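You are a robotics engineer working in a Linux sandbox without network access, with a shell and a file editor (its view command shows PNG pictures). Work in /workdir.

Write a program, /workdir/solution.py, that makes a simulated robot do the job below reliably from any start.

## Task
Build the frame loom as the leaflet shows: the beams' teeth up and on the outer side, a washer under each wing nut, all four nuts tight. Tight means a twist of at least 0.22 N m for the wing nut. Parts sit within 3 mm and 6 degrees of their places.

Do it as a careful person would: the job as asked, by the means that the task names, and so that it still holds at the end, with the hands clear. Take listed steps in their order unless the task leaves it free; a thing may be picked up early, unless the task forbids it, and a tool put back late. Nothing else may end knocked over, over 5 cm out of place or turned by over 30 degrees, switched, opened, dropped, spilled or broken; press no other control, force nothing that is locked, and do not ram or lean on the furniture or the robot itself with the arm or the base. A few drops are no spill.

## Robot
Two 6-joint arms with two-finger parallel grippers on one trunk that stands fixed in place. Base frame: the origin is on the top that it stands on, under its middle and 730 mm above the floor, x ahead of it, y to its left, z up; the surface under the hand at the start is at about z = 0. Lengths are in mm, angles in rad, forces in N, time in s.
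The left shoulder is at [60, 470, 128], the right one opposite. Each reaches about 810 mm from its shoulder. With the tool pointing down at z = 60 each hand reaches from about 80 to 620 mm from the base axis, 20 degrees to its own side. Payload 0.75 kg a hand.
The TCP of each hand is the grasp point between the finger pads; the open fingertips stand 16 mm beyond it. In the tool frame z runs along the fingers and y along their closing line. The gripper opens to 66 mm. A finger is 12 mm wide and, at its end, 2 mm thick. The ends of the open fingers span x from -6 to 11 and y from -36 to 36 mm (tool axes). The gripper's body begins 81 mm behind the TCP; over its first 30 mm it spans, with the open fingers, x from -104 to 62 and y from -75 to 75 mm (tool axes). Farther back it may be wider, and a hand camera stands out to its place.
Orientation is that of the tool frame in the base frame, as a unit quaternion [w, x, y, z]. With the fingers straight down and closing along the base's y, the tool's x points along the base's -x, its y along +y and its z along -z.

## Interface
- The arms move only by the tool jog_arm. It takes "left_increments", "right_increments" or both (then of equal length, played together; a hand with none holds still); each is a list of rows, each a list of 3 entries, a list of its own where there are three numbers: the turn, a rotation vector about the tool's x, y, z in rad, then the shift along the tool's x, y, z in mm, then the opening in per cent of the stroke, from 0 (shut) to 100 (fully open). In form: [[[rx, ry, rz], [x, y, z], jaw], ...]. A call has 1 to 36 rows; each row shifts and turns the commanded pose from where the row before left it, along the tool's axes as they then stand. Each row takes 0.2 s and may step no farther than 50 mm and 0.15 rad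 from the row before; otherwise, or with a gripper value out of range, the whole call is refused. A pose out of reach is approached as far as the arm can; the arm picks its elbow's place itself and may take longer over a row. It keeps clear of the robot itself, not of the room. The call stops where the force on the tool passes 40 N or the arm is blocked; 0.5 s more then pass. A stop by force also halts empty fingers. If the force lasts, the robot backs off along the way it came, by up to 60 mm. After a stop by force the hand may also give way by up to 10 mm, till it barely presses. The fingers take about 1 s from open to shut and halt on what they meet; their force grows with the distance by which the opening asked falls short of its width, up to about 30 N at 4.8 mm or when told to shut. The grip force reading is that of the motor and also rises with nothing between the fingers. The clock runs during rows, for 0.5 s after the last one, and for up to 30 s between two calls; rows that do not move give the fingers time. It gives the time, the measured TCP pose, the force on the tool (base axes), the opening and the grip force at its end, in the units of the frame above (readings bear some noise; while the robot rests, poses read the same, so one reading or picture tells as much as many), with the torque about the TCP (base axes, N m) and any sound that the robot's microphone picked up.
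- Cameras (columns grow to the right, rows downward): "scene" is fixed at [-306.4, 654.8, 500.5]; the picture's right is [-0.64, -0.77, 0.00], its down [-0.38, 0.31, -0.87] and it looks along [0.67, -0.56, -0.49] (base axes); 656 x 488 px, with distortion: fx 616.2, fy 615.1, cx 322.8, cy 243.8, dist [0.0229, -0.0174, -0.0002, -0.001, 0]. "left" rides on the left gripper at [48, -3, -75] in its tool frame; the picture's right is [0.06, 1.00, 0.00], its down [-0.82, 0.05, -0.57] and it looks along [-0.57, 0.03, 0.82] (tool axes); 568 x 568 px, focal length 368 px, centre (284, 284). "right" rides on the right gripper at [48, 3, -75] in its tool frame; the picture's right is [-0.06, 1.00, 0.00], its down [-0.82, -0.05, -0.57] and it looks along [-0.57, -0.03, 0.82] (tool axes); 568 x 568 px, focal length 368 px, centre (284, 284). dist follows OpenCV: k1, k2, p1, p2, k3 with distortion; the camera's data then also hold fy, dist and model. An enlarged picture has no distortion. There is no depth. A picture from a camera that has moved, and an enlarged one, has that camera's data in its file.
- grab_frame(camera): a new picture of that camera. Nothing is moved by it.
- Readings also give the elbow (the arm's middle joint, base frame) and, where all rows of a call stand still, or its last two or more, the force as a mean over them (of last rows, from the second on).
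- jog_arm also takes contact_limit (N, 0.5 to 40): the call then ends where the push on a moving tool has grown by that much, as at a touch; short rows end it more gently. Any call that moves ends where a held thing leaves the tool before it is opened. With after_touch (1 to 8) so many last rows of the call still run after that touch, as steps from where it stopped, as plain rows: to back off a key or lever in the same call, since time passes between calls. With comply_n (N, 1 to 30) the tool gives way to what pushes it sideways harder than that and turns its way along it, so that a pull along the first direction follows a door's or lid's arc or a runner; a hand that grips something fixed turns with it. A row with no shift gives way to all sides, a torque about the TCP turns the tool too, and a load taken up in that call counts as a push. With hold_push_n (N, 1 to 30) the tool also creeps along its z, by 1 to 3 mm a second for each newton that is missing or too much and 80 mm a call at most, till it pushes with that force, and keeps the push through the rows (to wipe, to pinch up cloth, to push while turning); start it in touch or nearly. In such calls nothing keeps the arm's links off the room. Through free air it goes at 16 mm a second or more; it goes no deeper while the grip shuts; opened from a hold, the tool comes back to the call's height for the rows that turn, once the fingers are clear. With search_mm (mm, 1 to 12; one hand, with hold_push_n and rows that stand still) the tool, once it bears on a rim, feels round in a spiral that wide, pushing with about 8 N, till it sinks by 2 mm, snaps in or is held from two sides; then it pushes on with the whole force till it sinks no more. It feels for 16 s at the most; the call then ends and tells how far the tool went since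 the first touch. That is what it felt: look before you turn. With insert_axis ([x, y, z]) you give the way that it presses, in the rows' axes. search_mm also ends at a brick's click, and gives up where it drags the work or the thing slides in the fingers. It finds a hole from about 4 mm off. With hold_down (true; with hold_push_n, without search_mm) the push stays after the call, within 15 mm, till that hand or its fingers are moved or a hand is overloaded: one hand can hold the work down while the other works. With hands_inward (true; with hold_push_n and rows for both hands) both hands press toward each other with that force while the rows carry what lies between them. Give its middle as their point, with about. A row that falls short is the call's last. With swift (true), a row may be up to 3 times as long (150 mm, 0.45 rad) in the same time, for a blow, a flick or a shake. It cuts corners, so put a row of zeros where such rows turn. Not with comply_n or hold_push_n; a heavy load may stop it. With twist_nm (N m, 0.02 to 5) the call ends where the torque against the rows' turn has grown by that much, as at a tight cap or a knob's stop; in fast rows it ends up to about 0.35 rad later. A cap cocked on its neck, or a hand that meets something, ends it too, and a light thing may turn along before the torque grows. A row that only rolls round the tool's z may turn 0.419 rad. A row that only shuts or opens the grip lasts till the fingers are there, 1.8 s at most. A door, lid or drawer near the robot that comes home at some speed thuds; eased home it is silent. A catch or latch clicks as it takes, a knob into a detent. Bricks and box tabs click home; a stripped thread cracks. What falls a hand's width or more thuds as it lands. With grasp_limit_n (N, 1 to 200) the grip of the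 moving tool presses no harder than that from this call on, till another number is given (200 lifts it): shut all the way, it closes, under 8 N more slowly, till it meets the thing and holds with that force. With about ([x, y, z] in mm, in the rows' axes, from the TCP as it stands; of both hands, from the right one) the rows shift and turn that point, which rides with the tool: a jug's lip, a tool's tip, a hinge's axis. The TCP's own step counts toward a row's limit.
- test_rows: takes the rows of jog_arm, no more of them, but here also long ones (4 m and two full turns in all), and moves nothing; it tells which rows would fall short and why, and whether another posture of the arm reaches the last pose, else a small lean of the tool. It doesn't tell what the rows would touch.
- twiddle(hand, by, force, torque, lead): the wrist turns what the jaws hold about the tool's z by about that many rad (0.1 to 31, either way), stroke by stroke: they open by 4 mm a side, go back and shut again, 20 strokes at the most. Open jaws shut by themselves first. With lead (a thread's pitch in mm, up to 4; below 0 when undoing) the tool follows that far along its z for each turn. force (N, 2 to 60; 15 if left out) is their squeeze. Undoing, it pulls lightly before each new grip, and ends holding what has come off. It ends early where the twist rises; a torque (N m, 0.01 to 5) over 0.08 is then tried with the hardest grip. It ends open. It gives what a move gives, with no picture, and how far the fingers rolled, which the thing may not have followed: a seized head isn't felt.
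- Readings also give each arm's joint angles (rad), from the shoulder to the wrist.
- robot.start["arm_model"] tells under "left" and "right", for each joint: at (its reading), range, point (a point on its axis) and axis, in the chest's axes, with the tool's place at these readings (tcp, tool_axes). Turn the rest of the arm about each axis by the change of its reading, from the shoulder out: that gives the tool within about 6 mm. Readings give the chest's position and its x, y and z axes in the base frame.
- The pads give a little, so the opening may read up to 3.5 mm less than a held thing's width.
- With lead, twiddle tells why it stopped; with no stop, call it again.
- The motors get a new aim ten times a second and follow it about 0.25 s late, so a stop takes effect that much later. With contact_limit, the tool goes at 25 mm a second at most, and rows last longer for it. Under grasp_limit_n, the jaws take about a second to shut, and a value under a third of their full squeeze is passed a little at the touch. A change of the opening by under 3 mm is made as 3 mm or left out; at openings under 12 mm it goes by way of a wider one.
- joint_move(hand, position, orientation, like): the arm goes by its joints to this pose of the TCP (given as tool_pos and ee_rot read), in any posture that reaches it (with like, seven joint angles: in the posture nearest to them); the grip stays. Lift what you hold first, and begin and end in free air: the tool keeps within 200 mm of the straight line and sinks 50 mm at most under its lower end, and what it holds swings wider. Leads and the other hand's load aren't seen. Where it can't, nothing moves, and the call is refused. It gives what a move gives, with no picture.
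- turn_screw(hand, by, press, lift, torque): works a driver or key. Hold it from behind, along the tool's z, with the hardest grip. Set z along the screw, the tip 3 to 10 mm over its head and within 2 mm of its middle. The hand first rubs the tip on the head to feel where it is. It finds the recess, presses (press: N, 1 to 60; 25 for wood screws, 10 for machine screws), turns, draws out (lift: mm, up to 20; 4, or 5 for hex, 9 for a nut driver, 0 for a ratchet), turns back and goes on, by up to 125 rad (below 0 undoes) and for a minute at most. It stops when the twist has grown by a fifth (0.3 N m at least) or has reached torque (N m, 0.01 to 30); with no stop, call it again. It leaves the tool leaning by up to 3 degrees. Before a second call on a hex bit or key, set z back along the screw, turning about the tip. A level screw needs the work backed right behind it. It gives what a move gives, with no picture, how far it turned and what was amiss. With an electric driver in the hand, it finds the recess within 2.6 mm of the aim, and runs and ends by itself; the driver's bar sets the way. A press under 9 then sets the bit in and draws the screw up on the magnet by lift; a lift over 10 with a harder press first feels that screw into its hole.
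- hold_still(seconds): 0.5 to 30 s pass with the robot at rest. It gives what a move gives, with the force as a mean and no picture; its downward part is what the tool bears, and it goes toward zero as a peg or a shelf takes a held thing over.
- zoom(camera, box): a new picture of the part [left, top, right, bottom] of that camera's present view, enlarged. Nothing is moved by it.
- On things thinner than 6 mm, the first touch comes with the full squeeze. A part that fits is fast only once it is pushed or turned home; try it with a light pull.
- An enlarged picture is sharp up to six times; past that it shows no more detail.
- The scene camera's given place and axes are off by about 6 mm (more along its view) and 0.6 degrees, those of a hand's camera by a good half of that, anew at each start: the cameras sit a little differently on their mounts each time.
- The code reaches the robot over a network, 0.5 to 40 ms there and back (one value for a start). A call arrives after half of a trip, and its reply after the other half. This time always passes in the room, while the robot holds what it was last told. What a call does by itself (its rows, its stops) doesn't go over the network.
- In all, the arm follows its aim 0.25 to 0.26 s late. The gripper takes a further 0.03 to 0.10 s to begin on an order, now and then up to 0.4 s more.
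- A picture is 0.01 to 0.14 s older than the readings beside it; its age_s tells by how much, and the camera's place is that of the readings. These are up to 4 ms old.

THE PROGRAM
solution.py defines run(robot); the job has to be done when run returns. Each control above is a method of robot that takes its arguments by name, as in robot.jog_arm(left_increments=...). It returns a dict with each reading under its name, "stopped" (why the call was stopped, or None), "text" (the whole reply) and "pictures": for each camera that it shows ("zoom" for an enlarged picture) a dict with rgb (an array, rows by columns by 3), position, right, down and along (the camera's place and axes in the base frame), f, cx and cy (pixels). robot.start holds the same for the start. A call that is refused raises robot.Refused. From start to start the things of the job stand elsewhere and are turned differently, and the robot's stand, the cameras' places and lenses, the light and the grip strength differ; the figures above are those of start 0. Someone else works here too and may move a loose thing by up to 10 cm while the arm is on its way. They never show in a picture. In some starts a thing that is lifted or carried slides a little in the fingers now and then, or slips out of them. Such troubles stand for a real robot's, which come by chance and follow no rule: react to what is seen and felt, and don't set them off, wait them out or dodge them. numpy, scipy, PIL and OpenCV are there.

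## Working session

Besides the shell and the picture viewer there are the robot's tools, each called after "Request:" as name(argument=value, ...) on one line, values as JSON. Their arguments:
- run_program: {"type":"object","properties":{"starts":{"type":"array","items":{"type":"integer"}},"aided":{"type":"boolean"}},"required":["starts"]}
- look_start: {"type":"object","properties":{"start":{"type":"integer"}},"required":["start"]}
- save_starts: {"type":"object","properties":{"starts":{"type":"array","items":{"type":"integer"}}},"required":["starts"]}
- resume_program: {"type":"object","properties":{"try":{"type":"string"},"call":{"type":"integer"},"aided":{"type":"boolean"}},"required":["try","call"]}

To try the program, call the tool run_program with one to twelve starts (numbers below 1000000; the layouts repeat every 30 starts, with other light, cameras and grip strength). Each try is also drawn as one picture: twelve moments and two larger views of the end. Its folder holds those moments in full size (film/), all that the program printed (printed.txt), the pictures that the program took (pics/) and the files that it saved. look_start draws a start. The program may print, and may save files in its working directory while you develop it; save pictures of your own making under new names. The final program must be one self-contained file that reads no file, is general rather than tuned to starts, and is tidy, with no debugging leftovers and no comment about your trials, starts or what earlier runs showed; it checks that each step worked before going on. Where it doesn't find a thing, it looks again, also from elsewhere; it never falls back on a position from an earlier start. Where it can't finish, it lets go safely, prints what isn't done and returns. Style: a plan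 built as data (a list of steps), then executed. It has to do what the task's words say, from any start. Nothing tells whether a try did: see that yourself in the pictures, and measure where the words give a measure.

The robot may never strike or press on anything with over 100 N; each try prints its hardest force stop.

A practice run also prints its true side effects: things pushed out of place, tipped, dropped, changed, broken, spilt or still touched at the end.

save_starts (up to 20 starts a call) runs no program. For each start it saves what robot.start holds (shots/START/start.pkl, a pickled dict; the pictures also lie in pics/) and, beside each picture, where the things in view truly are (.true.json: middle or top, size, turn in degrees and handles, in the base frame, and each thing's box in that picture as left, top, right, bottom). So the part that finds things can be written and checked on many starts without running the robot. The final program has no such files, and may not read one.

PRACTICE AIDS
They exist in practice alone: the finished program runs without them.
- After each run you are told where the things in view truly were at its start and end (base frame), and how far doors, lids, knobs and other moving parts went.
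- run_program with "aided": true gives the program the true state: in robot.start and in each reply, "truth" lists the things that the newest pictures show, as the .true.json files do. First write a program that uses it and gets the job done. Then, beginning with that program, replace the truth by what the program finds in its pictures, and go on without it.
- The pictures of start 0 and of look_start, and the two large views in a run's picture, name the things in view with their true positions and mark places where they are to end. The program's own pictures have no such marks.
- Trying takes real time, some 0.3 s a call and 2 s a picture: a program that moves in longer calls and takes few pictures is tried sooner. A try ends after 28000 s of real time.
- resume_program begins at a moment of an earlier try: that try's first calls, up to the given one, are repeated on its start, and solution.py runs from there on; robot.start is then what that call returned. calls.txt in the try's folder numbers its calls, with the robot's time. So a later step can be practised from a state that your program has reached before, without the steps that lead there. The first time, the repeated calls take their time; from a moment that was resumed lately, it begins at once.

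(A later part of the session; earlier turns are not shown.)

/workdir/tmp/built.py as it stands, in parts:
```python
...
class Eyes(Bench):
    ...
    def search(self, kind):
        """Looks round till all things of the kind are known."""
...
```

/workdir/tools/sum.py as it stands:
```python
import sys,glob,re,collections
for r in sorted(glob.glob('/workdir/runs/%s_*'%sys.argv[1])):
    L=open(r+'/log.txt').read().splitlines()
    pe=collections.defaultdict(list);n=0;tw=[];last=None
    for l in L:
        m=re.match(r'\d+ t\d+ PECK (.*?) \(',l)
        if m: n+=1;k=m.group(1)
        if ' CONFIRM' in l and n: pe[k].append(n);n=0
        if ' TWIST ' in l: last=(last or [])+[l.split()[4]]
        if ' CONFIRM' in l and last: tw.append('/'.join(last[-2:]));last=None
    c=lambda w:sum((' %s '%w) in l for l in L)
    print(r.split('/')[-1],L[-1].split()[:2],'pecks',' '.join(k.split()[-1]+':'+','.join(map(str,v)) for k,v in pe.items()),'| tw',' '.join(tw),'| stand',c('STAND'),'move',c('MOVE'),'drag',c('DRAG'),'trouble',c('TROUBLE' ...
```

Request:
run_program(starts=[30,31,32,33,34,35,36,37,38,39])

```text
start 30: the program ran to its end; ended at 1643 s after 1201 calls; force stops 0; side effects: none; picture: runs/032_start30/film.png
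truly, at the start (base frame, mm): loom frame middle [405.0, 100.0, 23.0], turned -92.0 degrees; warp beam middle [321.0, 314.0, 12.0], turned -90.0 degrees; warp beam middle [390.0, 371.0, 12.0], turned -90.0 degrees; washer middle [353.0, -147.0, 17.0], turned 94.0 degrees; washer middle [397.0, -144.0, 17.0], turned 94.0 degrees; washer middle [441.0, -141.0, 17.0], turned 94.0 degrees; washer middle [485.0, -138.0, 17.0], turned 94.0 degrees; heddle block middle [164.0, 61.0, 20.0], turned 94.0 degrees; heddle block middle [343.0, -306.0, 20.0], turned 170.0 degrees; heddle bar middle [331.0, 468.0, 12.0], turned 92.0 degrees; lease stick middle [141.0, 253.0, 5.0], turned -85.0 degrees; wing nut middle [548.0, -191.0, 7.0], turned -97.0 degrees; wing nut middle [275.0, -212.0, 7.0], turned 120.0 degrees; wing nut middle [249.0, 9.0, 7.0], turned 92.0 degrees; parts board middle [421.0, -174.0, 8.0], turned -86.0 degrees; leaflet middle [626.0, 106.0, 133.0], turned -90.0 degrees
truly, at the end (base frame, mm): loom frame middle [350.0, 219.0, 23.0], turned -95.0 degrees; warp beam middle [360.0, 349.0, 31.0], turned 85.0 degrees; warp beam middle [340.0, 90.0, 31.0], turned -95.0 degrees; washer middle [425.0, 84.0, 37.0], turned 90.0 degrees; heddle block middle [263.0, 201.0, 40.0], turned -95.0 degrees; heddle block middle [433.0, 187.0, 40.0], turned -95.0 degrees; heddle bar middle [347.0, 194.0, 52.0], turned 86.0 degrees; lease stick middle [355.0, 279.0, 25.0], turned -94.0 degrees; wing nut middle [255.0, 96.0, 46.0], turned -158.0 degrees; wing nut middle [445.0, 342.0, 46.0], turned 41.0 degrees; wing nut middle [425.0, 83.0, 46.0], turned -126.0 degrees; wing nut middle [276.0, 356.0, 46.0], turned 144.0 degrees; kit box left lid wing middle [259.0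, -546.0, 2.0], turned to 0.0 degrees (shut 90.0, open 0.0); kit box lid flap middle [370.0, -458.0, 2.0], turned to 0.0 degrees (shut 90.0, open 0.0); kit box lid middle [370.0, -549.0, 2.0], turned to 0.0 degrees (shut 90.0, open 0.0); kit box left back ear middle [249.0, -646.0, 2.0], turned to 0.0 degrees (shut 90.0, open 0.0)
truly, parts that move: kit box lid flap turns from 90 (shut) to 0 (open) degrees: 0 at the start, 0 to 0 on the way, 0 at the end; kit box lid turns from 90 (shut) to 0 (open) degrees: 0 at the start, 0 to 0 on the way, 0 at the end; kit box left lid wing turns from 90 (shut) to 0 (open) degrees: 0 at the start, 0 to 0 on the way, 0 at the end; kit box left back ear turns from 90 (shut) to 0 (open) degrees: 0 at the start, 0 to 0 on the way, 0 at the end
washer 3: the washer is not where it was
wing nut 1: the wing nut does not lie as it seemed to
wing nut 2: stopped in row 1 (right hand): the held thing left the tool; the commanded pose is now the measured one

start 31: the program ran to its end; ended at 1677 s after 1242 calls; force stops 0; side effects: none; picture: runs/032_start31/film.png
truly, at the start (base frame, mm): loom frame middle [372.0, 112.0, 23.0], turned -94.0 degrees; warp beam middle [399.0, 312.0, 12.0], turned -87.0 degrees; warp beam middle [502.0, 377.0, 12.0], turned 83.0 degrees; washer middle [344.0, -128.0, 17.0], turned 90.0 degrees; washer middle [388.0, -128.0, 17.0], turned 90.0 degrees; washer middle [432.0, -128.0, 17.0], turned 90.0 degrees; washer middle [476.0, -128.0, 17.0], turned 90.0 degrees; heddle block middle [202.0, -67.0, 20.0], turned 84.0 degrees; heddle block middle [199.0, 16.0, 20.0], turned -13.0 degrees; heddle bar middle [358.0, 476.0, 12.0], turned 66.0 degrees; lease stick middle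 [122.0, 204.0, 5.0], turned 164.0 degrees; wing nut middle [296.0, -125.0, 7.0], turned -48.0 degrees; wing nut middle [389.0, -75.0, 7.0], turned 178.0 degrees; wing nut middle [254.0, -219.0, 7.0], turned 10.0 degrees; wing nut middle [189.0, -174.0, 7.0], turned -7.0 degrees; parts board middle [410.0, -160.0, 8.0], turned -90.0 degrees
truly, at the end (base frame, mm): loom frame middle [337.0, 204.0, 23.0], turned -96.0 degrees; warp beam middle [351.0, 333.0, 31.0], turned 84.0 degrees; warp beam middle [323.0, 75.0, 31.0], turned -96.0 degrees; washer middle [238.0, 84.0, 37.0], turned -59.0 degrees; washer middle [406.0, 66.0, 37.0], turned -30.0 degrees; heddle block middle [419.0, 169.0, 40.0], turned -96.0 degrees; heddle block middle [250.0, 188.0, 40.0], turned 84.0 degrees; heddle bar middle [334.0, 178.0, 52.0], turned 84.0 degrees; lease stick middle [344.0, 263.0, 25.0], turned -96.0 degrees; wing nut middle [267.0, 342.0, 46.0], turned 140.0 degrees; wing nut middle [407.0, 65.0, 46.0], turned -157.0 degrees; wing nut middle [238.0, 84.0, 47.0], turned -151.0 degrees; wing nut middle [436.0, 324.0, 47.0], turned 57.0 degrees; kit box left lid wing middle [259.0, -546.0, 2.0], turned to 0.0 degrees (shut 90.0, open 0.0); kit box lid flap middle [370.0, -458.0, 2.0], turned to 0.0 degrees (shut 90.0, open 0.0); kit box lid middle [370.0, -549.0, 2.0], turned to 0.0 degrees (shut 90.0, open 0.0)
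truly, parts that move: kit box lid flap turns from 90 (shut) to 0 (open) degrees: 0 at the start, 0 to 0 on the way, 0 at the end; kit box left lid wing turns from 90 (shut) to 0 (open) degrees: 0 at the start, 0 to 0 on the way, 0 at the end; kit box lid turns from 90 (shut) to 0 (open) degrees: 0 at the start, 0 to 0 on the way, 0 at the end
wing nut 1: the fingers missed the wing nut
wing nut 1: the wing nut is not where it was
wing nut 1: the way leads out of reach
wing nut 3: the wing nut does not lie as it seemed to
wing nut 4: the fingers missed the wing nut
wing nut 4: the wing nut is not where it was

start 32: the program ran to its end; ended at 1502 s after 1115 calls; force stops 0; side effects: none; picture: runs/032_start32/film.png
truly, at the start (base frame, mm): loom frame middle [388.0, 82.0, 23.0], turned -94.0 degrees; warp beam middle [391.0, 291.0, 12.0], turned -82.0 degrees; warp beam middle [415.0, 367.0, 12.0], turned -87.0 degrees; washer middle [344.0, -128.0, 17.0], turned 90.0 degrees; washer middle [388.0, -128.0, 17.0], turned 90.0 degrees; washer middle [432.0, -128.0, 17.0], turned 90.0 degrees; washer middle [476.0, -128.0, 17.0], turned 90.0 degrees; heddle block middle [201.0, -178.0, 20.0], turned -124.0 degrees; heddle block middle [239.0, 174.0, 20.0], turned -73.0 degrees; heddle bar middle [470.0, 463.0, 12.0], turned -113.0 degrees; lease stick middle [107.0, 163.0, 5.0], turned -126.0 degrees; wing nut middle [197.0, -107.0, 7.0], turned 59.0 degrees; wing nut middle [168.0, -55.0, 7.0], turned -119.0 degrees; wing nut middle [468.0, -255.0, 7.0], turned 28.0 degrees; parts board middle [410.0, -160.0, 8.0], turned -90.0 degrees; leaflet middle [632.0, 83.0, 133.0], turned -87.0 degrees
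truly, at the end (base frame, mm): loom frame middle [305.0, 181.0, 23.0], turned -96.0 degrees; warp beam middle [318.0, 311.0, 31.0], turned 84.0 degrees; warp beam middle [292.0, 52.0, 31.0], turned -96.0 degrees; washer middle [376.0, 44.0, 37.0], turned -97.0 degrees; heddle block middle [387.0, 147.0, 40.0], turned -96.0 degrees; heddle block middle [218.0, 165.0, 40.0], turned -96.0 degrees; heddle bar middle [302.0, 156.0, 52.0], turned -96.0 degrees; lease stick middle [312.0, 241.0, 25.0], turned 84.0 degrees; wing nut middle [207.0, 61.0, 47.0], turned 178.0 degrees; wing nut middle [403.0, 302.0, 47.0], turned 145.0 degrees; wing nut middle [234.0, 319.0, 47.0], turned -30.0 degrees; wing nut middle [376.0, 43.0, 46.0], turned 21.0 degrees; kit box left lid wing middle [260.0, -546.0, 2.0], turned to 0.0 degrees (shut 90.0, open 0.0); kit box lid flap middle [370.0, -458.0, 2.0], turned to 0.0 degrees (shut 90.0, open 0.0); kit box lid middle [370.0, -549.0, 2.0], turned to 0.0 degrees (shut 90.0, open 0.0); kit box left back ear middle [249.0, -646.0, 2.0], turned to 0.0 degrees (shut 90.0, open 0.0)
truly, parts that move: kit box left lid wing turns from 90 (shut) to 0 (open) degrees: 0 at the start, 0 to 0 on the way, 0 at the end; kit box lid flap turns from 90 (shut) to 0 (open) degrees: 0 at the start, 0 to 0 on the way, 0 at the end; kit box lid turns from 90 (shut) to 0 (open) degrees: 0 at the start, 0 to 0 on the way, 0 at the end; kit box back wall turns from 90 (shut) to 0 (open) degrees: -0 at the start, -0 to -0 on the way, -0 at the end; kit box right lid wing turns from 90 (shut) to 0 (open) degrees: 0 at the start, 0 to 0 on the way, 0 at the end; kit box left back ear turns from 90 (shut) to 0 (open) degrees: 0 at the start, 0 to 0 on the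 way, 0 at the end
wing nut 3: the wing nut does not lie as it seemed to
wing nut 4: the wing nut does not lie as it seemed to

start 33: the program ran to its end; ended at 1758 s after 1206 calls; force stops 0; side effects: none; picture: runs/032_start33/film.png
truly, at the start (base frame, mm): loom frame middle [382.0, 146.0, 23.0], turned 91.0 degrees; warp beam middle [419.0, 359.0, 12.0], turned -93.0 degrees; warp beam middle [453.0, 432.0, 12.0], turned -88.0 degrees; washer middle [344.0, -78.0, 17.0], turned 90.0 degrees; washer middle [388.0, -78.0, 17.0], turned 90.0 degrees; washer middle [432.0, -78.0, 17.0], turned 90.0 degrees; washer middle [476.0, -78.0, 17.0], turned 90.0 degrees; heddle block middle [195.0, 66.0, 20.0], turned 38.0 degrees; heddle block middle [141.0, -48.0, 20.0], turned -164.0 degrees; heddle bar middle [366.0, 518.0, 12.0], turned 97.0 degrees; lease stick middle [172.0, 228.0, 5.0], turned 41.0 degrees; wing nut middle [285.0, -110.0, 7.0], turned 116.0 degrees; wing nut middle [239.0, -208.0, 7.0], turned 6.0 degrees; wing nut middle [533.0, -174.0, 7.0], turned -149.0 degrees; wing nut middle [290.0, -175.0, 7.0], turned 98.0 degrees; parts board middle [410.0, -110.0, 8.0], turned -90.0 degrees
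truly, at the end (base frame, mm): loom frame middle [360.0, 235.0, 23.0], turned 89.0 degrees; warp beam middle [362.0, 365.0, 31.0], turned 89.0 degrees; warp beam middle [358.0, 106.0, 31.0], turned -91.0 degrees; washer middle [443.0, 104.0, 37.0], turned -1.0 degrees; washer middle [273.0, 107.0, 37.0], turned -31.0 degrees; heddle block middle [195.0, 66.0, 20.0], turned 38.0 degrees; heddle block middle [141.0, -48.0, 20.0], turned -164.0 degrees; heddle bar middle [366.0, 518.0, 12.0], turned 97.0 degrees; lease stick middle [314.0, 161.0, 29.0], turned -1.0 degrees; wing nut middle [442.0, 104.0, 47.0], turned -116.0 degrees; wing nut middle [447.0, 364.0, 47.0], turned -138.0 degrees; wing nut middle [272.0, 107.0, 46.0], turned 28.0 degrees; wing nut middle [277.0, 367.0, 47.0], turned -177.0 degrees; kit box left lid wing middle [259.0, -496.0, 2.0], turned to 0.0 degrees (shut 90.0, open 0.0); kit box lid middle [370.0, -499.0, 2.0], turned to 0.0 degrees (shut 90.0, open 0.0); kit box left back ear middle [249.0, -596.0, 2.0], turned to 0.0 degrees (shut 90.0, open 0.0)
truly, parts that move: kit box left lid wing turns from 90 (shut) to 0 (open) degrees: 0 at the start, 0 to 0 on the way, 0 at the end; kit box lid turns from 90 (shut) to 0 (open) degrees: 0 at the start, 0 to 0 on the way, 0 at the end; kit box lid flap turns from 90 (shut) to 0 (open) degrees: 0 at the start, 0 to 0 on the way, 0 at the end; kit box left back ear turns from 90 (shut) to 0 (open) degrees: 0 at the start, 0 to 0 on the way, 0 at the end
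wing nut 2: the wing nut is not where it was
wing nut 2: the wing nut does not lie as it seemed to
wing nut 2: stopped in row 7 (right hand): the held thing left the tool; the commanded pose is now the measured one
lease stick: stopped in row 7 (left hand): the held thing left the tool; the commanded pose is now the measured one
lease stick: the fingers missed the lease stick
lease stick: the lease stick is not where it was
lease stick: the lease stick is not where it was
lease stick: no lease stick can be taken
lease stick: no lease stick can be taken
lease stick: no lease stick can be taken
lease stick: no lease stick can be taken
lease stick: no lease stick can be taken
lease stick: no lease stick can be taken
lease stick: no lease stick can be taken
lease stick: no lease stick can be taken
FAILED lease stick

start 34: the program ran to its end; ended at 1930 s after 1388 calls; force stops 0; side effects: none; picture: runs/032_start34/film.png
truly, at the start (base frame, mm): loom frame middle [367.0, 141.0, 23.0], turned -89.0 degrees; warp beam middle [242.0, 344.0, 12.0], turned -89.0 degrees; warp beam middle [348.0, 420.0, 12.0], turned -84.0 degrees; washer middle [310.0, -109.0, 17.0], turned 85.0 degrees; washer middle [354.0, -113.0, 17.0], turned 85.0 degrees; washer middle [398.0, -116.0, 17.0], turned 85.0 degrees; washer middle [442.0, -120.0, 17.0], turned 85.0 degrees; heddle block middle [81.0, -110.0, 20.0], turned -106.0 degrees; heddle block middle [180.0, -82.0, 20.0], turned -72.0 degrees; heddle bar middle [304.0, 499.0, 12.0], turned -95.0 degrees; lease stick middle [133.0, 82.0, 5.0], turned -82.0 degrees; wing nut middle [232.0, -56.0, 7.0], turned 87.0 degrees; wing nut middle [211.0, 4.0, 7.0], turned -149.0 degrees; wing nut middle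 [373.0, -197.0, 15.0], turned -171.0 degrees; wing nut middle [250.0, -203.0, 7.0], turned -67.0 degrees; parts board middle [373.0, -146.0, 8.0], turned -95.0 degrees
truly, at the end (base frame, mm): loom frame middle [310.0, 190.0, 23.0], turned -103.0 degrees; warp beam middle [339.0, 317.0, 31.0], turned 77.0 degrees; warp beam middle [283.0, 63.0, 31.0], turned -102.0 degrees; washer middle [256.0, 336.0, 37.0], turned 16.0 degrees; washer middle [421.0, 298.0, 37.0], turned -44.0 degrees; washer middle [199.0, 81.0, 37.0], turned 141.0 degrees; washer middle [365.0, 45.0, 37.0], turned -100.0 degrees; heddle block middle [388.0, 147.0, 40.0], turned 77.0 degrees; heddle block middle [222.0, 184.0, 40.0], turned -102.0 degrees; heddle bar middle [305.0, 165.0, 52.0], turned -103.0 degrees; lease stick middle [324.0, 248.0, 25.0], turned -103.0 degrees; wing nut middle [256.0, 335.0, 47.0], turned -41.0 degrees; wing nut middle [365.0, 45.0, 47.0], turned -129.0 degrees; wing nut middle [422.0, 298.0, 47.0], turned -131.0 degrees; wing nut middle [199.0, 82.0, 47.0], turned 24.0 degrees; kit box left lid wing middle [209.0, -496.0, 2.0], turned to 0.0 degrees (shut 90.0, open 0.0)
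truly, parts that move: kit box lid flap turns from 90 (shut) to 0 (open) degrees: 0 at the start, 0 to 0 on the way, 0 at the end; kit box left lid wing turns from 90 (shut) to 0 (open) degrees: 0 at the start, 0 to 0 on the way, 0 at the end; kit box lid turns from 90 (shut) to 0 (open) degrees: 0 at the start, 0 to 0 on the way, 0 at the end
wing nut 1: there is no room to take the wing nut
wing nut 1: there is no room to take the wing nut
wing nut 2: the wing nut does not lie as it seemed to
wing nut 3: the fingers missed the wing nut on its bolt
wing nut 4: a place is out of reach
wing nut 4: the wing nut does not lie as it seemed to
wing nut 4: the wing nut does not lie as it seemed to
wing nut 4: stopped in row 2 (right hand): the held thing left the tool; the commanded pose is now the measured one
heddle block 1: the heddle block is not where it was

start 35: the program ran to its end; ended at 1666 s after 1222 calls; force stops 0; side effects: none; picture: runs/032_start35/film.png
truly, at the start (base frame, mm): loom frame middle [379.0, 117.0, 23.0], turned 85.0 degrees; warp beam middle [391.0, 346.0, 12.0], turned 100.0 degrees; warp beam middle [223.0, 201.0, 12.0], turned -174.0 degrees; washer middle [322.0, -119.0, 17.0], turned 75.0 degrees; washer middle [364.0, -131.0, 17.0], turned 75.0 degrees; washer middle [407.0, -142.0, 17.0], turned 75.0 degrees; washer middle [449.0, -153.0, 17.0], turned 75.0 degrees; heddle block middle [208.0, -67.0, 20.0], turned 163.0 degrees; heddle block middle [618.0, -169.0, 20.0], turned -81.0 degrees; heddle bar middle [394.0, 474.0, 12.0], turned 124.0 degrees; lease stick middle [121.0, 195.0, 5.0], turned 1.0 degrees; wing nut middle [228.0, -202.0, 7.0], turned -28.0 degrees; wing nut middle [149.0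, 9.0, 7.0], turned -41.0 degrees; wing nut middle [141.0, -80.0, 7.0], turned 132.0 degrees; wing nut middle [501.0, -248.0, 7.0], turned 36.0 degrees; parts board middle [377.0, -167.0, 8.0], turned -105.0 degrees
truly, at the end (base frame, mm): loom frame middle [328.0, 189.0, 23.0], turned 82.0 degrees; warp beam middle [309.0, 60.0, 31.0], turned -99.0 degrees; warp beam middle [346.0, 317.0, 31.0], turned 82.0 degrees; washer middle [393.0, 48.0, 37.0], turned 142.0 degrees; washer middle [226.0, 73.0, 37.0], turned 144.0 degrees; washer middle [263.0, 329.0, 37.0], turned 20.0 degrees; heddle block middle [416.0, 201.0, 40.0], turned 82.0 degrees; heddle block middle [248.0, 226.0, 40.0], turned -98.0 degrees; heddle bar middle [332.0, 213.0, 52.0], turned 81.0 degrees; lease stick middle [320.0, 129.0, 25.0], turned 82.0 degrees; wing nut middle [225.0, 72.0, 46.0], turned 19.0 degrees; wing nut middle [431.0, 305.0, 46.0], turned 52.0 degrees; wing nut middle [393.0, 48.0, 46.0], turned -158.0 degrees; wing nut middle [263.0, 330.0, 46.0], turned -41.0 degrees; kit box left lid wing middle [260.0, -546.0, 2.0], turned to 0.0 degrees (shut 90.0, open 0.0); kit box lid flap middle [370.0, -458.0, 2.0], turned to 0.0 degrees (shut 90.0, open 0.0)
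truly, parts that move: kit box left lid wing turns from 90 (shut) to 0 (open) degrees: 0 at the start, 0 to 0 on the way, 0 at the end; kit box lid flap turns from 90 (shut) to 0 (open) degrees: 0 at the start, 0 to 0 on the way, 0 at the end
wing nut 3: the fingers missed the wing nut
wing nut 3: the wing nut is not where it was
wing nut 4: the wing nut does not lie as it seemed to

start 36: the program ran to its end; ended at 1717 s after 1265 calls; force stops 0; side effects: none; picture: runs/032_start36/film.png
truly, at the start (base frame, mm): loom frame middle [353.0, 128.0, 23.0], turned -96.0 degrees; warp beam middle [372.0, 321.0, 12.0], turned -90.0 degrees; warp beam middle [390.0, 371.0, 12.0], turned -90.0 degrees; washer middle [344.0, -129.0, 17.0], turned 87.0 degrees; washer middle [388.0, -132.0, 17.0], turned 87.0 degrees; washer middle [431.0, -134.0, 17.0], turned 87.0 degrees; washer middle [475.0, -136.0, 17.0], turned 87.0 degrees; heddle block middle [225.0, -263.0, 20.0], turned -5.0 degrees; heddle block middle [254.0, -83.0, 20.0], turned -156.0 degrees; heddle bar middle [462.0, 443.0, 12.0], turned 89.0 degrees; lease stick middle [116.0, 188.0, 5.0], turned -152.0 degrees; wing nut middle [146.0, -10.0, 7.0], turned 76.0 degrees; wing nut middle [185.0, 51.0, 7.0], turned -80.0 degrees; wing nut middle [299.0, -242.0, 7.0], turned 53.0 degrees; wing nut middle [363.0, -271.0, 7.0], turned 160.0 degrees; parts board middle [408.0, -165.0, 8.0], turned -93.0 degrees
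truly, at the end (base frame, mm): loom frame middle [307.0, 180.0, 23.0], turned -97.0 degrees; warp beam middle [323.0, 309.0, 31.0], turned 83.0 degrees; warp beam middle [293.0, 50.0, 31.0], turned -97.0 degrees; washer middle [377.0, 41.0, 37.0], turned 174.0 degrees; heddle block middle [389.0, 145.0, 40.0], turned -96.0 degrees; heddle block middle [220.0, 165.0, 40.0], turned -97.0 degrees; heddle bar middle [303.0, 155.0, 52.0], turned 84.0 degrees; lease stick middle [314.0, 239.0, 25.0], turned -97.0 degrees; wing nut middle [238.0, 318.0, 46.0], turned 143.0 degrees; wing nut middle [208.0, 60.0, 46.0], turned -159.0 degrees; wing nut middle [377.0, 41.0, 47.0], turned -155.0 degrees; wing nut middle [407.0, 299.0, 46.0], turned -133.0 degrees; kit box left lid wing middle [259.0, -546.0, 2.0], turned to 0.0 degrees (shut 90.0, open 0.0); kit box lid flap middle [370.0, -458.0, 2.0], turned to 0.0 degrees (shut 90.0, open 0.0); kit box lid middle [370.0, -549.0, 2.0], turned to 0.0 degrees (shut 90.0, open 0.0); kit box left back ear middle [249.0, -646.0, 2.0], turned to 0.0 degrees (shut 90.0, open 0.0)
truly, parts that move: kit box left lid wing turns from 90 (shut) to 0 (open) degrees: 0 at the start, 0 to 0 on the way, 0 at the end; kit box lid flap turns from 90 (shut) to 0 (open) degrees: 0 at the start, 0 to 0 on the way, 0 at the end; kit box lid turns from 90 (shut) to 0 (open) degrees: 0 at the start, 0 to 0 on the way, 0 at the end; kit box left back ear turns from 90 (shut) to 0 (open) degrees: 0 at the start, 0 to 0 on the way, 0 at the end
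frame within reach: the wing nut is not where it was
wing nut 1: the wing nut does not lie as it seemed to
wing nut 1: there is no room to take the wing nut
wing nut 2: the frame is not where it was
wing nut 2: the frame is not where it was
wing nut 3: a place is out of reach
wing nut 3: a place is out of reach
wing nut 3: a place is out of reach
wing nut 3: stopped in row 1 (left hand): the held thing left the tool; the commanded pose is now the measured one
wing nut 4: the wing nut does not lie as it seemed to

start 37: the program ran to its end; ended at 1617 s after 1155 calls; force stops 0; side effects: none; picture: runs/032_start37/film.png
truly, at the start (base frame, mm): loom frame middle [381.0, 114.0, 23.0], turned -92.0 degrees; warp beam middle [472.0, 301.0, 12.0], turned -90.0 degrees; warp beam middle [372.0, 356.0, 12.0], turned -89.0 degrees; washer middle [344.0, -128.0, 17.0], turned 90.0 degrees; washer middle [388.0, -128.0, 17.0], turned 90.0 degrees; washer middle [432.0, -128.0, 17.0], turned 90.0 degrees; washer middle [476.0, -128.0, 17.0], turned 90.0 degrees; heddle block middle [218.0, 11.0, 20.0], turned -46.0 degrees; heddle block middle [140.0, -75.0, 20.0], turned -27.0 degrees; heddle bar middle [373.0, 424.0, 12.0], turned -84.0 degrees; lease stick middle [163.0, 278.0, 5.0], turned -164.0 degrees; wing nut middle [236.0, -138.0, 7.0], turned -19.0 degrees; wing nut middle [321.0, -82.0, 7.0], turned 171.0 degrees; wing nut middle [303.0, -137.0, 7.0], turned -86.0 degrees; wing nut middle [440.0, -244.0, 7.0], turned -25.0 degrees; parts board middle [410.0, -160.0, 8.0], turned -90.0 degrees
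truly, at the end (base frame, mm): loom frame middle [330.0, 209.0, 23.0], turned -94.0 degrees; warp beam middle [340.0, 338.0, 31.0], turned 86.0 degrees; warp beam middle [321.0, 79.0, 31.0], turned -95.0 degrees; washer middle [236.0, 85.0, 37.0], turned 154.0 degrees; washer middle [405.0, 73.0, 37.0], turned 175.0 degrees; heddle block middle [244.0, 190.0, 40.0], turned -95.0 degrees; heddle block middle [413.0, 177.0, 40.0], turned -95.0 degrees; heddle bar middle [326.0, 183.0, 52.0], turned -94.0 degrees; lease stick middle [335.0, 268.0, 25.0], turned -94.0 degrees; wing nut middle [236.0, 85.0, 46.0], turned 26.0 degrees; wing nut middle [255.0, 345.0, 47.0], turned -27.0 degrees; wing nut middle [425.0, 332.0, 46.0], turned -137.0 degrees; wing nut middle [405.0, 73.0, 47.0], turned 59.0 degrees; kit box left lid wing middle [259.0, -546.0, 2.0], turned to 0.0 degrees (shut 90.0, open 0.0); kit box lid flap middle [370.0, -458.0, 2.0], turned to 0.0 degrees (shut 90.0, open 0.0); kit box lid middle [370.0, -549.0, 2.0], turned to 0.0 degrees (shut 90.0, open 0.0)
truly, parts that move: kit box lid flap turns from 90 (shut) to 0 (open) degrees: 0 at the start, 0 to 0 on the way, 0 at the end; kit box left lid wing turns from 90 (shut) to 0 (open) degrees: 0 at the start, 0 to 0 on the way, 0 at the end; kit box lid turns from 90 (shut) to 0 (open) degrees: 0 at the start, 0 to 0 on the way, 0 at the end
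first warp beam: the warp beam is not where it was
wing nut 2: the frame is not where it was
wing nut 2: the frame is not where it was
wing nut 4: the wing nut does not lie as it seemed to

start 38: the program ran to its end; ended at 1667 s after 1249 calls; force stops 0; side effects: none; picture: runs/032_start38/film.png
truly, at the start (base frame, mm): loom frame middle [389.0, 99.0, 23.0], turned -92.0 degrees; warp beam middle [230.0, 287.0, 12.0], turned -4.0 degrees; warp beam middle [424.0, 396.0, 12.0], turned -99.0 degrees; washer middle [362.0, -108.0, 17.0], turned 80.0 degrees; washer middle [405.0, -115.0, 17.0], turned 80.0 degrees; washer middle [449.0, -122.0, 17.0], turned 80.0 degrees; washer middle [492.0, -130.0, 17.0], turned 80.0 degrees; heddle block middle [225.0, -83.0, 20.0], turned 129.0 degrees; heddle block middle [217.0, -245.0, 20.0], turned 178.0 degrees; heddle bar middle [426.0, 477.0, 12.0], turned 88.0 degrees; lease stick middle [124.0, 30.0, 5.0], turned 22.0 degrees; wing nut middle [298.0, -192.0, 7.0], turned 18.0 degrees; wing nut middle [402.0, -210.0, 15.0], turned 15.0 degrees; wing nut middle [490.0, -248.0, 7.0], turned 93.0 degrees; wing nut middle [557.0, -189.0, 7.0], turned 109.0 degrees; parts board middle [422.0, -150.0, 8.0], turned -100.0 degrees
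truly, at the end (base frame, mm): loom frame middle [317.0, 179.0, 23.0], turned -106.0 degrees; warp beam middle [352.0, 304.0, 31.0], turned 75.0 degrees; warp beam middle [282.0, 54.0, 31.0], turned -106.0 degrees; washer middle [271.0, 327.0, 37.0], turned -9.0 degrees; washer middle [434.0, 281.0, 37.0], turned -47.0 degrees; washer middle [201.0, 77.0, 37.0], turned -46.0 degrees; washer middle [364.0, 32.0, 37.0], turned -7.0 degrees; heddle block middle [229.0, 178.0, 40.0], turned -106.0 degrees; heddle block middle [392.0, 132.0, 40.0], turned -106.0 degrees; heddle bar middle [309.0, 155.0, 52.0], turned 74.0 degrees; lease stick middle [333.0, 237.0, 25.0], turned 74.0 degrees; wing nut middle [271.0, 327.0, 47.0], turned -13.0 degrees; wing nut middle [434.0, 281.0, 46.0], turned -162.0 degrees; wing nut middle [200.0, 77.0, 46.0], turned 14.0 degrees; wing nut middle [363.0, 31.0, 47.0], turned 67.0 degrees; kit box left lid wing middle [259.0, -546.0, 2.0], turned to 0.0 degrees (shut 90.0, open 0.0)
truly, parts that move: kit box left lid wing turns from 90 (shut) to 0 (open) degrees: 0 at the start, 0 to 0 on the way, 0 at the end; kit box lid flap turns from 90 (shut) to 0 (open) degrees: 0 at the start, 0 to 0 on the way, 0 at the end
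first warp beam: the warp beam is not where it was
wing nut 1: the wing nut does not lie as it seemed to
wing nut 2: the wing nut does not lie as it seemed to
wing nut 3: the fingers missed the wing nut
wing nut 3: the wing nut is not where it was

start 39: the program ran to its end; ended at 1616 s after 1177 calls; force stops 0; side effects: none; picture: runs/032_start39/film.png
truly, at the start (base frame, mm): loom frame middle [404.0, 103.0, 23.0], turned -93.0 degrees; warp beam middle [379.0, 294.0, 12.0], turned -92.0 degrees; warp beam middle [406.0, 374.0, 12.0], turned -88.0 degrees; washer middle [296.0, -119.0, 17.0], turned 87.0 degrees; washer middle [340.0, -121.0, 17.0], turned 87.0 degrees; washer middle [384.0, -123.0, 17.0], turned 87.0 degrees; washer middle [428.0, -125.0, 17.0], turned 87.0 degrees; heddle block middle [166.0, 201.0, 20.0], turned 33.0 degrees; heddle block middle [193.0, 37.0, 20.0], turned -93.0 degrees; heddle bar middle [392.0, 486.0, 12.0], turned -96.0 degrees; lease stick middle [243.0, 199.0, 5.0], turned 2.0 degrees; wing nut middle [264.0, 93.0, 6.0], turned 9.0 degrees; wing nut middle [392.0, -196.0, 15.0], turned -69.0 degrees; wing nut middle [194.0, -88.0, 7.0], turned -17.0 degrees; wing nut middle [532.0, -189.0, 7.0], turned -7.0 degrees; parts board middle [361.0, -154.0, 8.0], turned -93.0 degrees
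truly, at the end (base frame, mm): loom frame middle [381.0, 257.0, 23.0], turned -95.0 degrees; warp beam middle [392.0, 386.0, 31.0], turned 85.0 degrees; warp beam middle [369.0, 128.0, 31.0], turned -95.0 degrees; washer middle [454.0, 120.0, 37.0], turned -94.0 degrees; washer middle [285.0, 135.0, 37.0], turned -36.0 degrees; heddle block middle [294.0, 240.0, 40.0], turned 85.0 degrees; heddle block middle [463.0, 224.0, 40.0], turned 85.0 degrees; heddle bar middle [378.0, 233.0, 52.0], turned -95.0 degrees; lease stick middle [386.0, 316.0, 25.0], turned 85.0 degrees; wing nut middle [307.0, 394.0, 47.0], turned -3.0 degrees; wing nut middle [285.0, 135.0, 47.0], turned -150.0 degrees; wing nut middle [477.0, 379.0, 47.0], turned 89.0 degrees; wing nut middle [454.0, 120.0, 47.0], turned -121.0 degrees; kit box left lid wing middle [260.0, -546.0, 2.0], turned to 0.0 degrees (shut 90.0, open 0.0); kit box lid flap middle [370.0, -458.0, 2.0], turned to 0.0 degrees (shut 90.0, open 0.0); kit box lid middle [370.0, -549.0, 2.0], turned to 0.0 degrees (shut 90.0, open 0.0)
truly, parts that move: kit box lid flap turns from 90 (shut) to 0 (open) degrees: 0 at the start, 0 to 0 on the way, 0 at the end; kit box left lid wing turns from 90 (shut) to 0 (open) degrees: 0 at the start, 0 to 0 on the way, 0 at the end; kit box lid turns from 90 (shut) to 0 (open) degrees: 0 at the start, 0 to 0 on the way, 0 at the end
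wing nut 1: a place is out of reach
wing nut 1: the hand fell short in row 1 (row 1: the arm would meet the robot's body; short by 9.0 mm and 0.017 rad)
wing nut 1: the hand fell short in row 1 (row 1: the arm would meet the robot's body; short by 13.0 mm and 0.017 rad)
wing nut 1: there is no room to take the wing nut
wing nut 3: the wing nut does not lie as it seemed to
wing nut 4: the wing nut does not lie as it seemed to
```

```bash
cd /workdir; python3 tools/sum.py 032; grep -v "creep\|travel\|TWIST\|STROKE" runs/032_start33/log.txt | awk '/STEP lease/{p=1} p' | cut -c1-200 | head -70
```

```text
032_start30 ['1200', 't1641'] pecks beam:1,1 washer:1,1,1,1 nut:1,1,1,1 stick:1 block:1,1 bar:1 | tw 0.36/0.42 0.39/0.43 0.33/0.42 0.32/0.42 | stand 5 move 3 drag 0 trouble 3
032_start31 ['1241', 't1675'] pecks beam:2,1 washer:1,1,1,1 nut:1,1,3,1 stick:1 block:1,2 bar:1 | tw 0.40/0.33 0.30/0.34 0.30/0.34 0.32/0.39 | stand 10 move 2 drag 0 trouble 6
032_start32 ['1114', 't1499'] pecks beam:1,1 washer:1,1,1,1 nut:1,1,1,1 stick:1 block:1,1 bar:1 | tw 0.29/0.34 0.35/0.39 0.29/0.35 0.32/0.40 | stand 5 move 5 drag 0 trouble 2
032_start33 ['1205', 't1755'] pecks beam:1,1 washer:1,1,1,1 nut:1,1,1,1 | tw 0.30/0.33 0.30/0.35 0.32/0.35 0.30/0.34 | stand 6 move 2 drag 0 trouble 15
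032_start34 ['1387', 't1927'] pecks beam:1,2 washer:1,1,1,2 nut:1,2,1,1 stick:1 block:1,3 bar:1 | tw 0.31/0.37 0.30/0.33 0.31/0.37 0.29/0.38 | stand 9 move 7 drag 0 trouble 9
032_start35 ['1221', 't1664'] pecks beam:1,2 washer:3,1,1,1 nut:1,1,1,1 stick:1 block:2,1 bar:1 | tw 0.36/0.40 0.35/0.44 0.31/0.39 0.37/0.39 | stand 5 move 5 drag 0 trouble 3
032_start36 ['1264', 't1714'] pecks beam:1,1 washer:1,1,1,1 nut:1,1,1,1 stick:1 block:1,1 bar:1 | tw 0.34/0.38 0.33/0.38 0.29/0.38 0.41/0.38 0.35/0.40 0.30/0.35 | stand 9 move 5 drag 0 trouble 10
032_start37 ['1154', 't1614'] pecks beam:1,1 washer:1,1,1,1 nut:1,1,1,1 stick:1 block:1,1 bar:1 | tw 0.30/0.36 0.32/0.34 0.37/0.44 0.33/0.32 0.37/0.40 0.32/0.38 | stand 5 move 1 drag 0 trouble 4
032_start38 ['1248', 't1664'] pecks beam:1,3 washer:1,1,1,1 nut:1,1,1,1 stick:1 block:1,1 bar:1 | tw 0.31/0.31 0.31/0.38 0.31/0.38 0.29/0.38 | stand 8 move 6 drag 0 trouble 5
032_start39 ['1176', 't1614'] pecks beam:1,1 washer:1,1,1,2 nut:1,1,1,1 stick:2 block:1,1 bar:1 | tw 0.31/0.36 0.30/0.36 0.29/0.37 0.31/0.34 | stand 8 move 2 drag 0 trouble 6
975 t1408 STEP lease stick
978 t1411 fit lease stick share 1.00 firm 1.00 249 [0.35 -0.41 -0.25 0.01 0.00 0.01]
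983 t1417 ALIGN 1.59 -0.34
983 t1417 grip error (0.2 1.5 0.3|-0.2 -0.1 0.0)
984 t1418 opening 18.80 20
986 t1421 TROUBLE lease stick stopped in row 7 (left hand): the held thing left the tool; the commanded pose is now the measured one 
992 t1427 found lease stick (314.4 161.9 24.8|-0.8 3.3 86.0) 0.84 0.53 True [-41.28 -0.54 23.35] 
995 t1433 fit lease stick share 0.90 firm 0.35 227 [-3.15 0.73 -3.82 4.62 0.92 -0.49]
1000 t1438 ALIGN 0.37 -0.00
1000 t1438 grip error (-0.0 0.4 -0.0|0.0 0.1 0.1)
1001 t1439 opening 8.20 20
1003 t1441 TROUBLE lease stick the fingers missed the lease stick 
1064 t1538 found lease stick (304.6 170.8 36.3|22.5 -23.4 85.1) 0.76 0.41 True [-6.66 8.26 15.28] 
1067 t1546 fit lease stick share 0.14 firm 0.16 34 [1.52 -1.15 -0.34 -1.87 0.82 -0.26]
1069 t1546 TROUBLE lease stick the lease stick is not where it was 
1127 t1642 found lease stick (302.4 163.7 25.0|18.4 -18.9 85.8) 0.81 0.45 True [-2.17 -7.19 -11.27] 
1127 t1642 MOVE lease stick left [302.34 161.83 29.12] -> (222.0 222.0 0.0|-0.0 0.0 -2.8)
1130 t1646 fit lease stick share 0.49 firm 0.23 130 [-0.74 -2.03 -0.23 -3.08 -0.21 -3.31]
1132 t1647 TROUBLE lease stick the lease stick is not where it was 
1181 t1728 found lease stick (314.9 164.8 26.7|42.9 -46.9 78.6) 0.90 0.78 True [12.52 1.14 1.71] 
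1184 t1732 fit lease stick share 0.88 firm 0.68 282 [0.05 0.12 -1.88 12.82 1.18 -0.94]
1184 t1732 TROUBLE lease stick no lease stick can be taken 
1187 t1734 fit lease stick share 1.00 firm 1.00 257 [0.29 1.25 5.40 20.64 1.27 -1.16]
1187 t1734 TROUBLE lease stick no lease stick can be taken 
1190 t1737 fit lease stick share 0.81 firm 0.81 229 [-0.38 0.02 -2.15 -1.66 -1.68 -0.21]
1190 t1737 TROUBLE lease stick no lease stick can be taken 
1193 t1742 fit lease stick share 0.95 firm 0.95 292 [0.10 -0.38 -1.17 0.22 -0.26 0.31]
1193 t1742 TROUBLE lease stick no lease stick can be taken 
1196 t1745 fit lease stick share 1.00 firm 1.00 251 [0.39 0.14 5.00 1.79 2.94 -0.06]
1196 t1745 TROUBLE lease stick no lease stick can be taken 
1199 t1748 fit lease stick share 0.81 firm 0.80 226 [-0.34 -0.03 -3.71 -1.93 -2.39 -0.18]
1199 t1748 TROUBLE lease stick no lease stick can be taken 
1202 t1752 fit lease stick share 0.94 firm 0.94 292 [0.06 0.05 -1.20 0.16 -0.62 0.26]
1202 t1752 TROUBLE lease stick no lease stick can be taken 
1205 t1755 fit lease stick share 1.00 firm 1.00 254 [0.08 0.05 3.93 1.49 2.46 -0.09]
1205 t1755 TROUBLE lease stick no lease stick can be taken 
```

View /workdir/runs/032_start33/film.png

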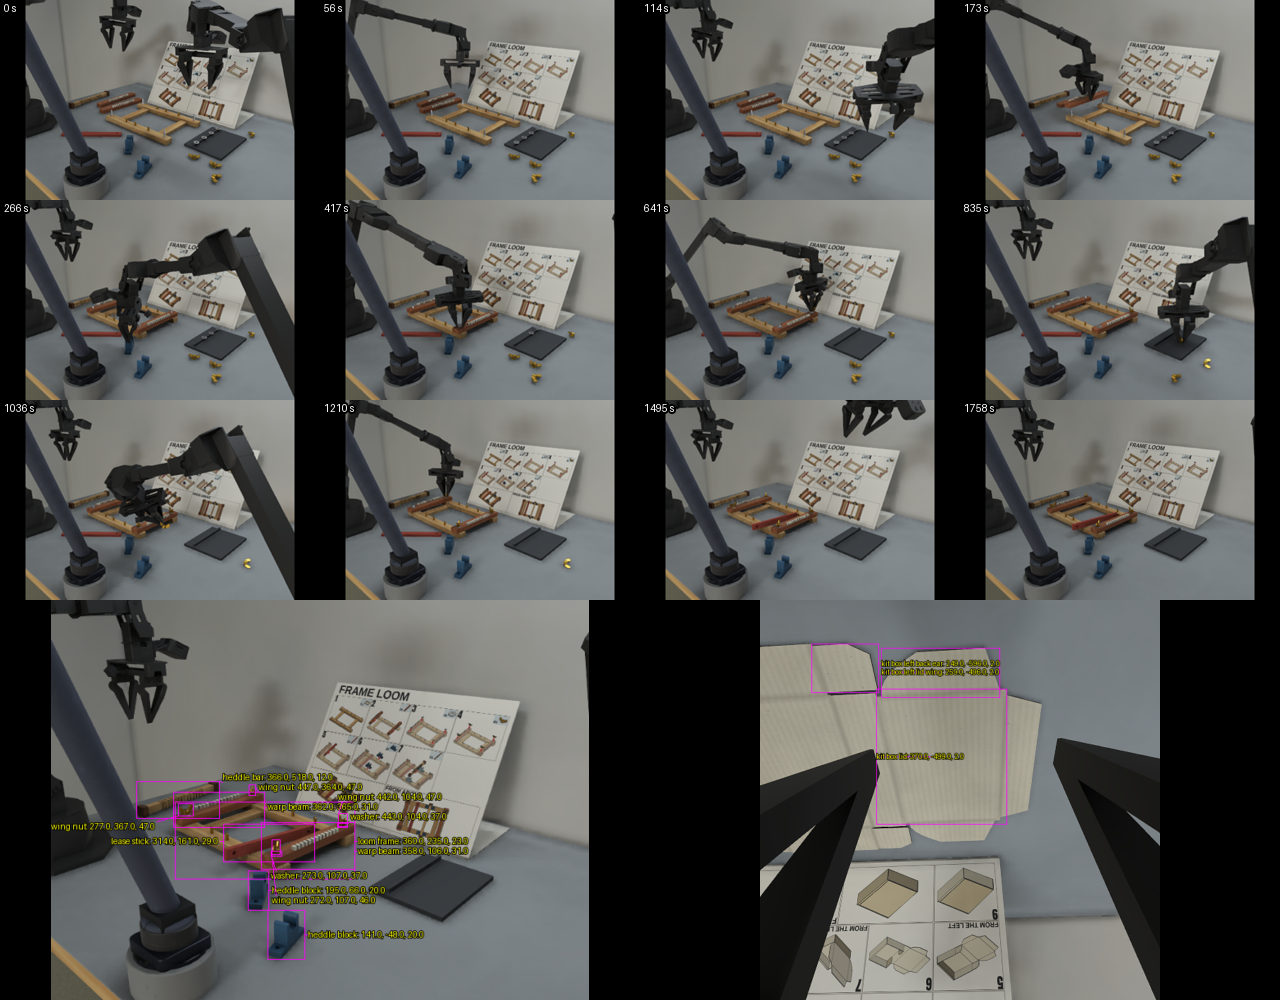

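```bash
cd /workdir && cat > tools/ctx.py <<'EOF'
import sys,re
run,pat=sys.argv[1:3];b=int(sys.argv[3]) if len(sys.argv)>3 else 6;a=int(sys.argv[4]) if len(sys.argv)>4 else 3
skip=sys.argv[5] if len(sys.argv)>5 else 'creep|travel'
L=[l for l in open(f'/workdir/runs/{run}/log.txt').read().splitlines() if not re.search(skip,l)]
keep=set()
for i,l in enumerate(L):
    if re.search(pat,l): keep|=set(range(max(0,i-b),min(len(L),i+a+1)))
last=-2
for i in sorted(keep):
    if i!=last+1: print('--')
    print(L[i][:190]);last=i
EOF
python3 tools/ctx.py 032_start34 "on its bolt|out of reach" 10 6; python3 tools/ctx.py 032_start36 "frame is not|out of reach" 5 3
```

```text
--
819 t1117 fit frame share 0.98 firm 0.90 85 [0.07 -0.78 0.35 0.12 -0.21 0.02]
819 t1117 CENTRED [-0.06 0.02 -0.72]
825 t1124 fit frame share 1.00 firm 1.00 110 [-0.87 0.09 0.54 -0.08 0.01 0.02]
826 t1124 fit wing nut share 0.88 firm 0.80 254 [0.04 0.05 0.16 0.75 -0.46 0.07]
826 t1124 CONFIRM wing nut True (-0.1 0.0 0.2|-0.0 0.9 0.1) 43.16
831 t1134 ALIGN 2.08 -0.81
833 t1136 STROKE [-3.12 -0.53 41.38] -124.36 12.90 0.06
838 t1146 STROKE [-3.53 0.94 41.30] -124.37 12.90 0.07
844 t1157 ALIGN 1.32 1.85
846 t1159 STROKE [1.64 -1.91 45.05] -125.10 9.20 0.03
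846 t1159 TROUBLE wing nut 3 the fingers missed the wing nut on its bolt 
851 t1162 fit frame share 0.98 firm 0.97 118 [2.46 4.38 -0.70 0.04 -0.04 -0.68]
852 t1162 fit wing nut share 0.85 firm 0.81 236 [-0.06 -0.16 0.10 -1.30 0.45 0.01]
852 t1162 CONFIRM wing nut True (0.2 0.0 0.1|0.4 -1.3 0.0) 42.79
856 t1168 ALIGN 0.72 0.35
858 t1170 STROKE [-1.52 -0.32 41.77] -123.59 12.90 0.06
863 t1180 STROKE [-1.87 -1.01 42.17] -123.37 12.90 0.04
--
922 t1277 ALIGN 0.13 1.57
922 t1277 grip error (-0.1 0.1 -1.6|0.0 -0.1 -0.4)
923 t1278 opening 8.50 10
928 t1284 fit wing nut share 0.91 firm 0.81 64 [-1.74 0.82 1.49 -4.80 1.97 4.03]
928 t1284 in hand (-14.2 -2.7 8.1|-47.3 93.9 -95.7)
934 t1291 STAND wing nut left 36.00 22.37 grip 3 [196.58 7.26 7.00] -> (207.3 3.9 2.6|6.7 25.1 105.5)
940 t1302 fit wing nut share 0.69 firm 0.63 164 [2.69 -1.11 0.12 9.59 14.80 -0.30]
945 t1308 ALIGN 0.14 0.44
945 t1308 grip error (0.4 -0.0 -0.3|0.3 -0.0 -0.2)
946 t1310 opening 8.50 10
946 t1310 TROUBLE wing nut 4 a place is out of reach 
952 t1320 fit wing nut share 0.76 firm 0.68 200 [-1.05 0.11 0.48 3.57 3.33 0.59]
952 t1320 in hand (18.5 3.1 22.7|-85.7 -81.2 11.7)
958 t1326 MOVE wing nut left [211.91 6.23 7.00] -> (214.3 -1.9 7.0|28.5 -111.2 -111.2)
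961 t1331 fit wing nut share 0.74 firm 0.71 185 [4.02 0.82 3.95 -25.79 18.34 0.18]
961 t1331 TROUBLE wing nut 4 the wing nut does not lie as it seemed to 
964 t1334 MOVE wing nut left [215.22 6.09 6.69] -> (189.0 6.2 7.0|69.8 68.5 68.5)
--
683 t941 TWIST -59.46 0.33 12.10
684 t941 fit frame share 0.77 firm 0.49 129 [-0.00 -0.20 0.19 -0.05 -0.00 -0.09]
685 t942 TWIST -54.60 0.38 12.10
690 t945 fit frame share 0.64 firm 0.23 61 [0.46 -0.10 -0.28 0.01 0.00 -0.12]
690 t945 fit frame share 0.64 firm 0.23 61 [0.42 -0.10 -0.03 0.04 0.21 -0.12]
690 t945 TROUBLE wing nut 2 the frame is not where it was 
693 t949 doubt wing nut 0.74 0.62 0.94
693 t949 found frame (308.0 177.9 0.2|-0.0 -0.0 -96.1) 0.74 0.69 False [0.22 -0.27 -0.35] 
696 t952 fit frame share 0.95 firm 0.93 305 [0.09 -0.26 0.21 0.00 -0.05 -0.04]
--
710 t969 TWIST -51.46 0.29 12.40
711 t969 fit frame share 0.74 firm 0.47 128 [-0.08 0.54 0.03 0.00 0.10 0.12]
712 t969 TWIST -46.58 0.38 12.70
717 t973 fit frame share 0.57 firm 0.20 79 [0.10 0.12 0.11 -0.01 -0.05 -0.01]
717 t973 fit frame share 0.57 firm 0.20 79 [0.09 0.12 0.19 -0.04 -0.06 -0.01]
717 t973 TROUBLE wing nut 2 the frame is not where it was 
720 t977 doubt wing nut 0.73 0.62 0.94
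720 t977 found frame (308.1 178.0 0.3|-0.0 -0.0 -96.0) 0.71 0.63 False [0.05 -0.19 0.06] 
723 t979 fit frame share 0.95 firm 0.94 299 [-0.13 -0.02 0.34 -0.03 -0.03 -0.08]
--
763 t1022 STAND wing nut right -36.00 22.37 grip 3 [130.66 52.18 7.00] -> (221.5 -50.6 2.6|21.7 5.8 -12.8)
767 t1034 fit wing nut share 0.88 firm 0.77 261 [0.29 -1.40 -0.21 18.87 0.62 -1.05]
772 t1040 ALIGN 0.74 0.84
772 t1040 grip error (0.1 -0.4 -1.1|0.1 -0.3 0.1)
773 t1041 opening 8.70 10
773 t1041 TROUBLE wing nut 3 a place is out of reach 
779 t1045 fit wing nut share 0.77 firm 0.75 56 [-0.36 1.60 0.25 -5.31 2.05 -1.75]
779 t1045 in hand (-12.6 -3.9 23.6|-68.8 117.7 -78.3)
785 t1052 STAND wing nut left -36.00 22.37 grip 4 [129.69 78.38 7.00] -> (218.8 -43.3 2.6|19.9 20.0 130.9)
789 t1065 fit wing nut share 0.86 firm 0.75 257 [-0.52 0.94 -0.50 -18.19 1.32 -2.68]
794 t1072 ALIGN 0.82 0.67
794 t1072 grip error (-0.7 -0.7 -0.3|-0.2 -0.4 0.0)
795 t1073 opening 8.70 10
795 t1073 TROUBLE wing nut 3 a place is out of reach 
801 t1077 fit wing nut share 0.29 firm 0.28 20 [-0.74 -0.95 1.43 1.50 -0.44 0.05]
803 t1077 fit wing nut share 0.49 firm 0.43 27 [-1.87 -1.38 -0.88 -0.24 3.53 2.35]
809 t1084 STAND wing nut left -29.00 23.00 grip 1 [128.46 66.36 7.00] -> (201.5 -18.0 2.7|18.0 -18.0 -88.7)
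812 t1086 fit wing nut share 0.82 firm 0.70 229 [0.38 -2.53 -0.96 16.78 0.39 6.88]
817 t1092 ALIGN 0.72 0.94
817 t1092 grip error (-0.5 -0.7 -0.7|-0.1 -0.7 -0.0)
818 t1094 opening 32.50 35
818 t1094 TROUBLE wing nut 3 a place is out of reach 
819 t1095 TROUBLE wing nut 3 stopped in row 1 (left hand): the held thing left the tool; the commanded pose is now the measured one 
825 t1102 doubt wing nut 0.67 0.53 0.62
825 t1102 found wing nut (100.1 67.3 6.9|93.8 10.6 42.2) 0.82 0.79 False [-16.63 1.61 -0.03] 
```

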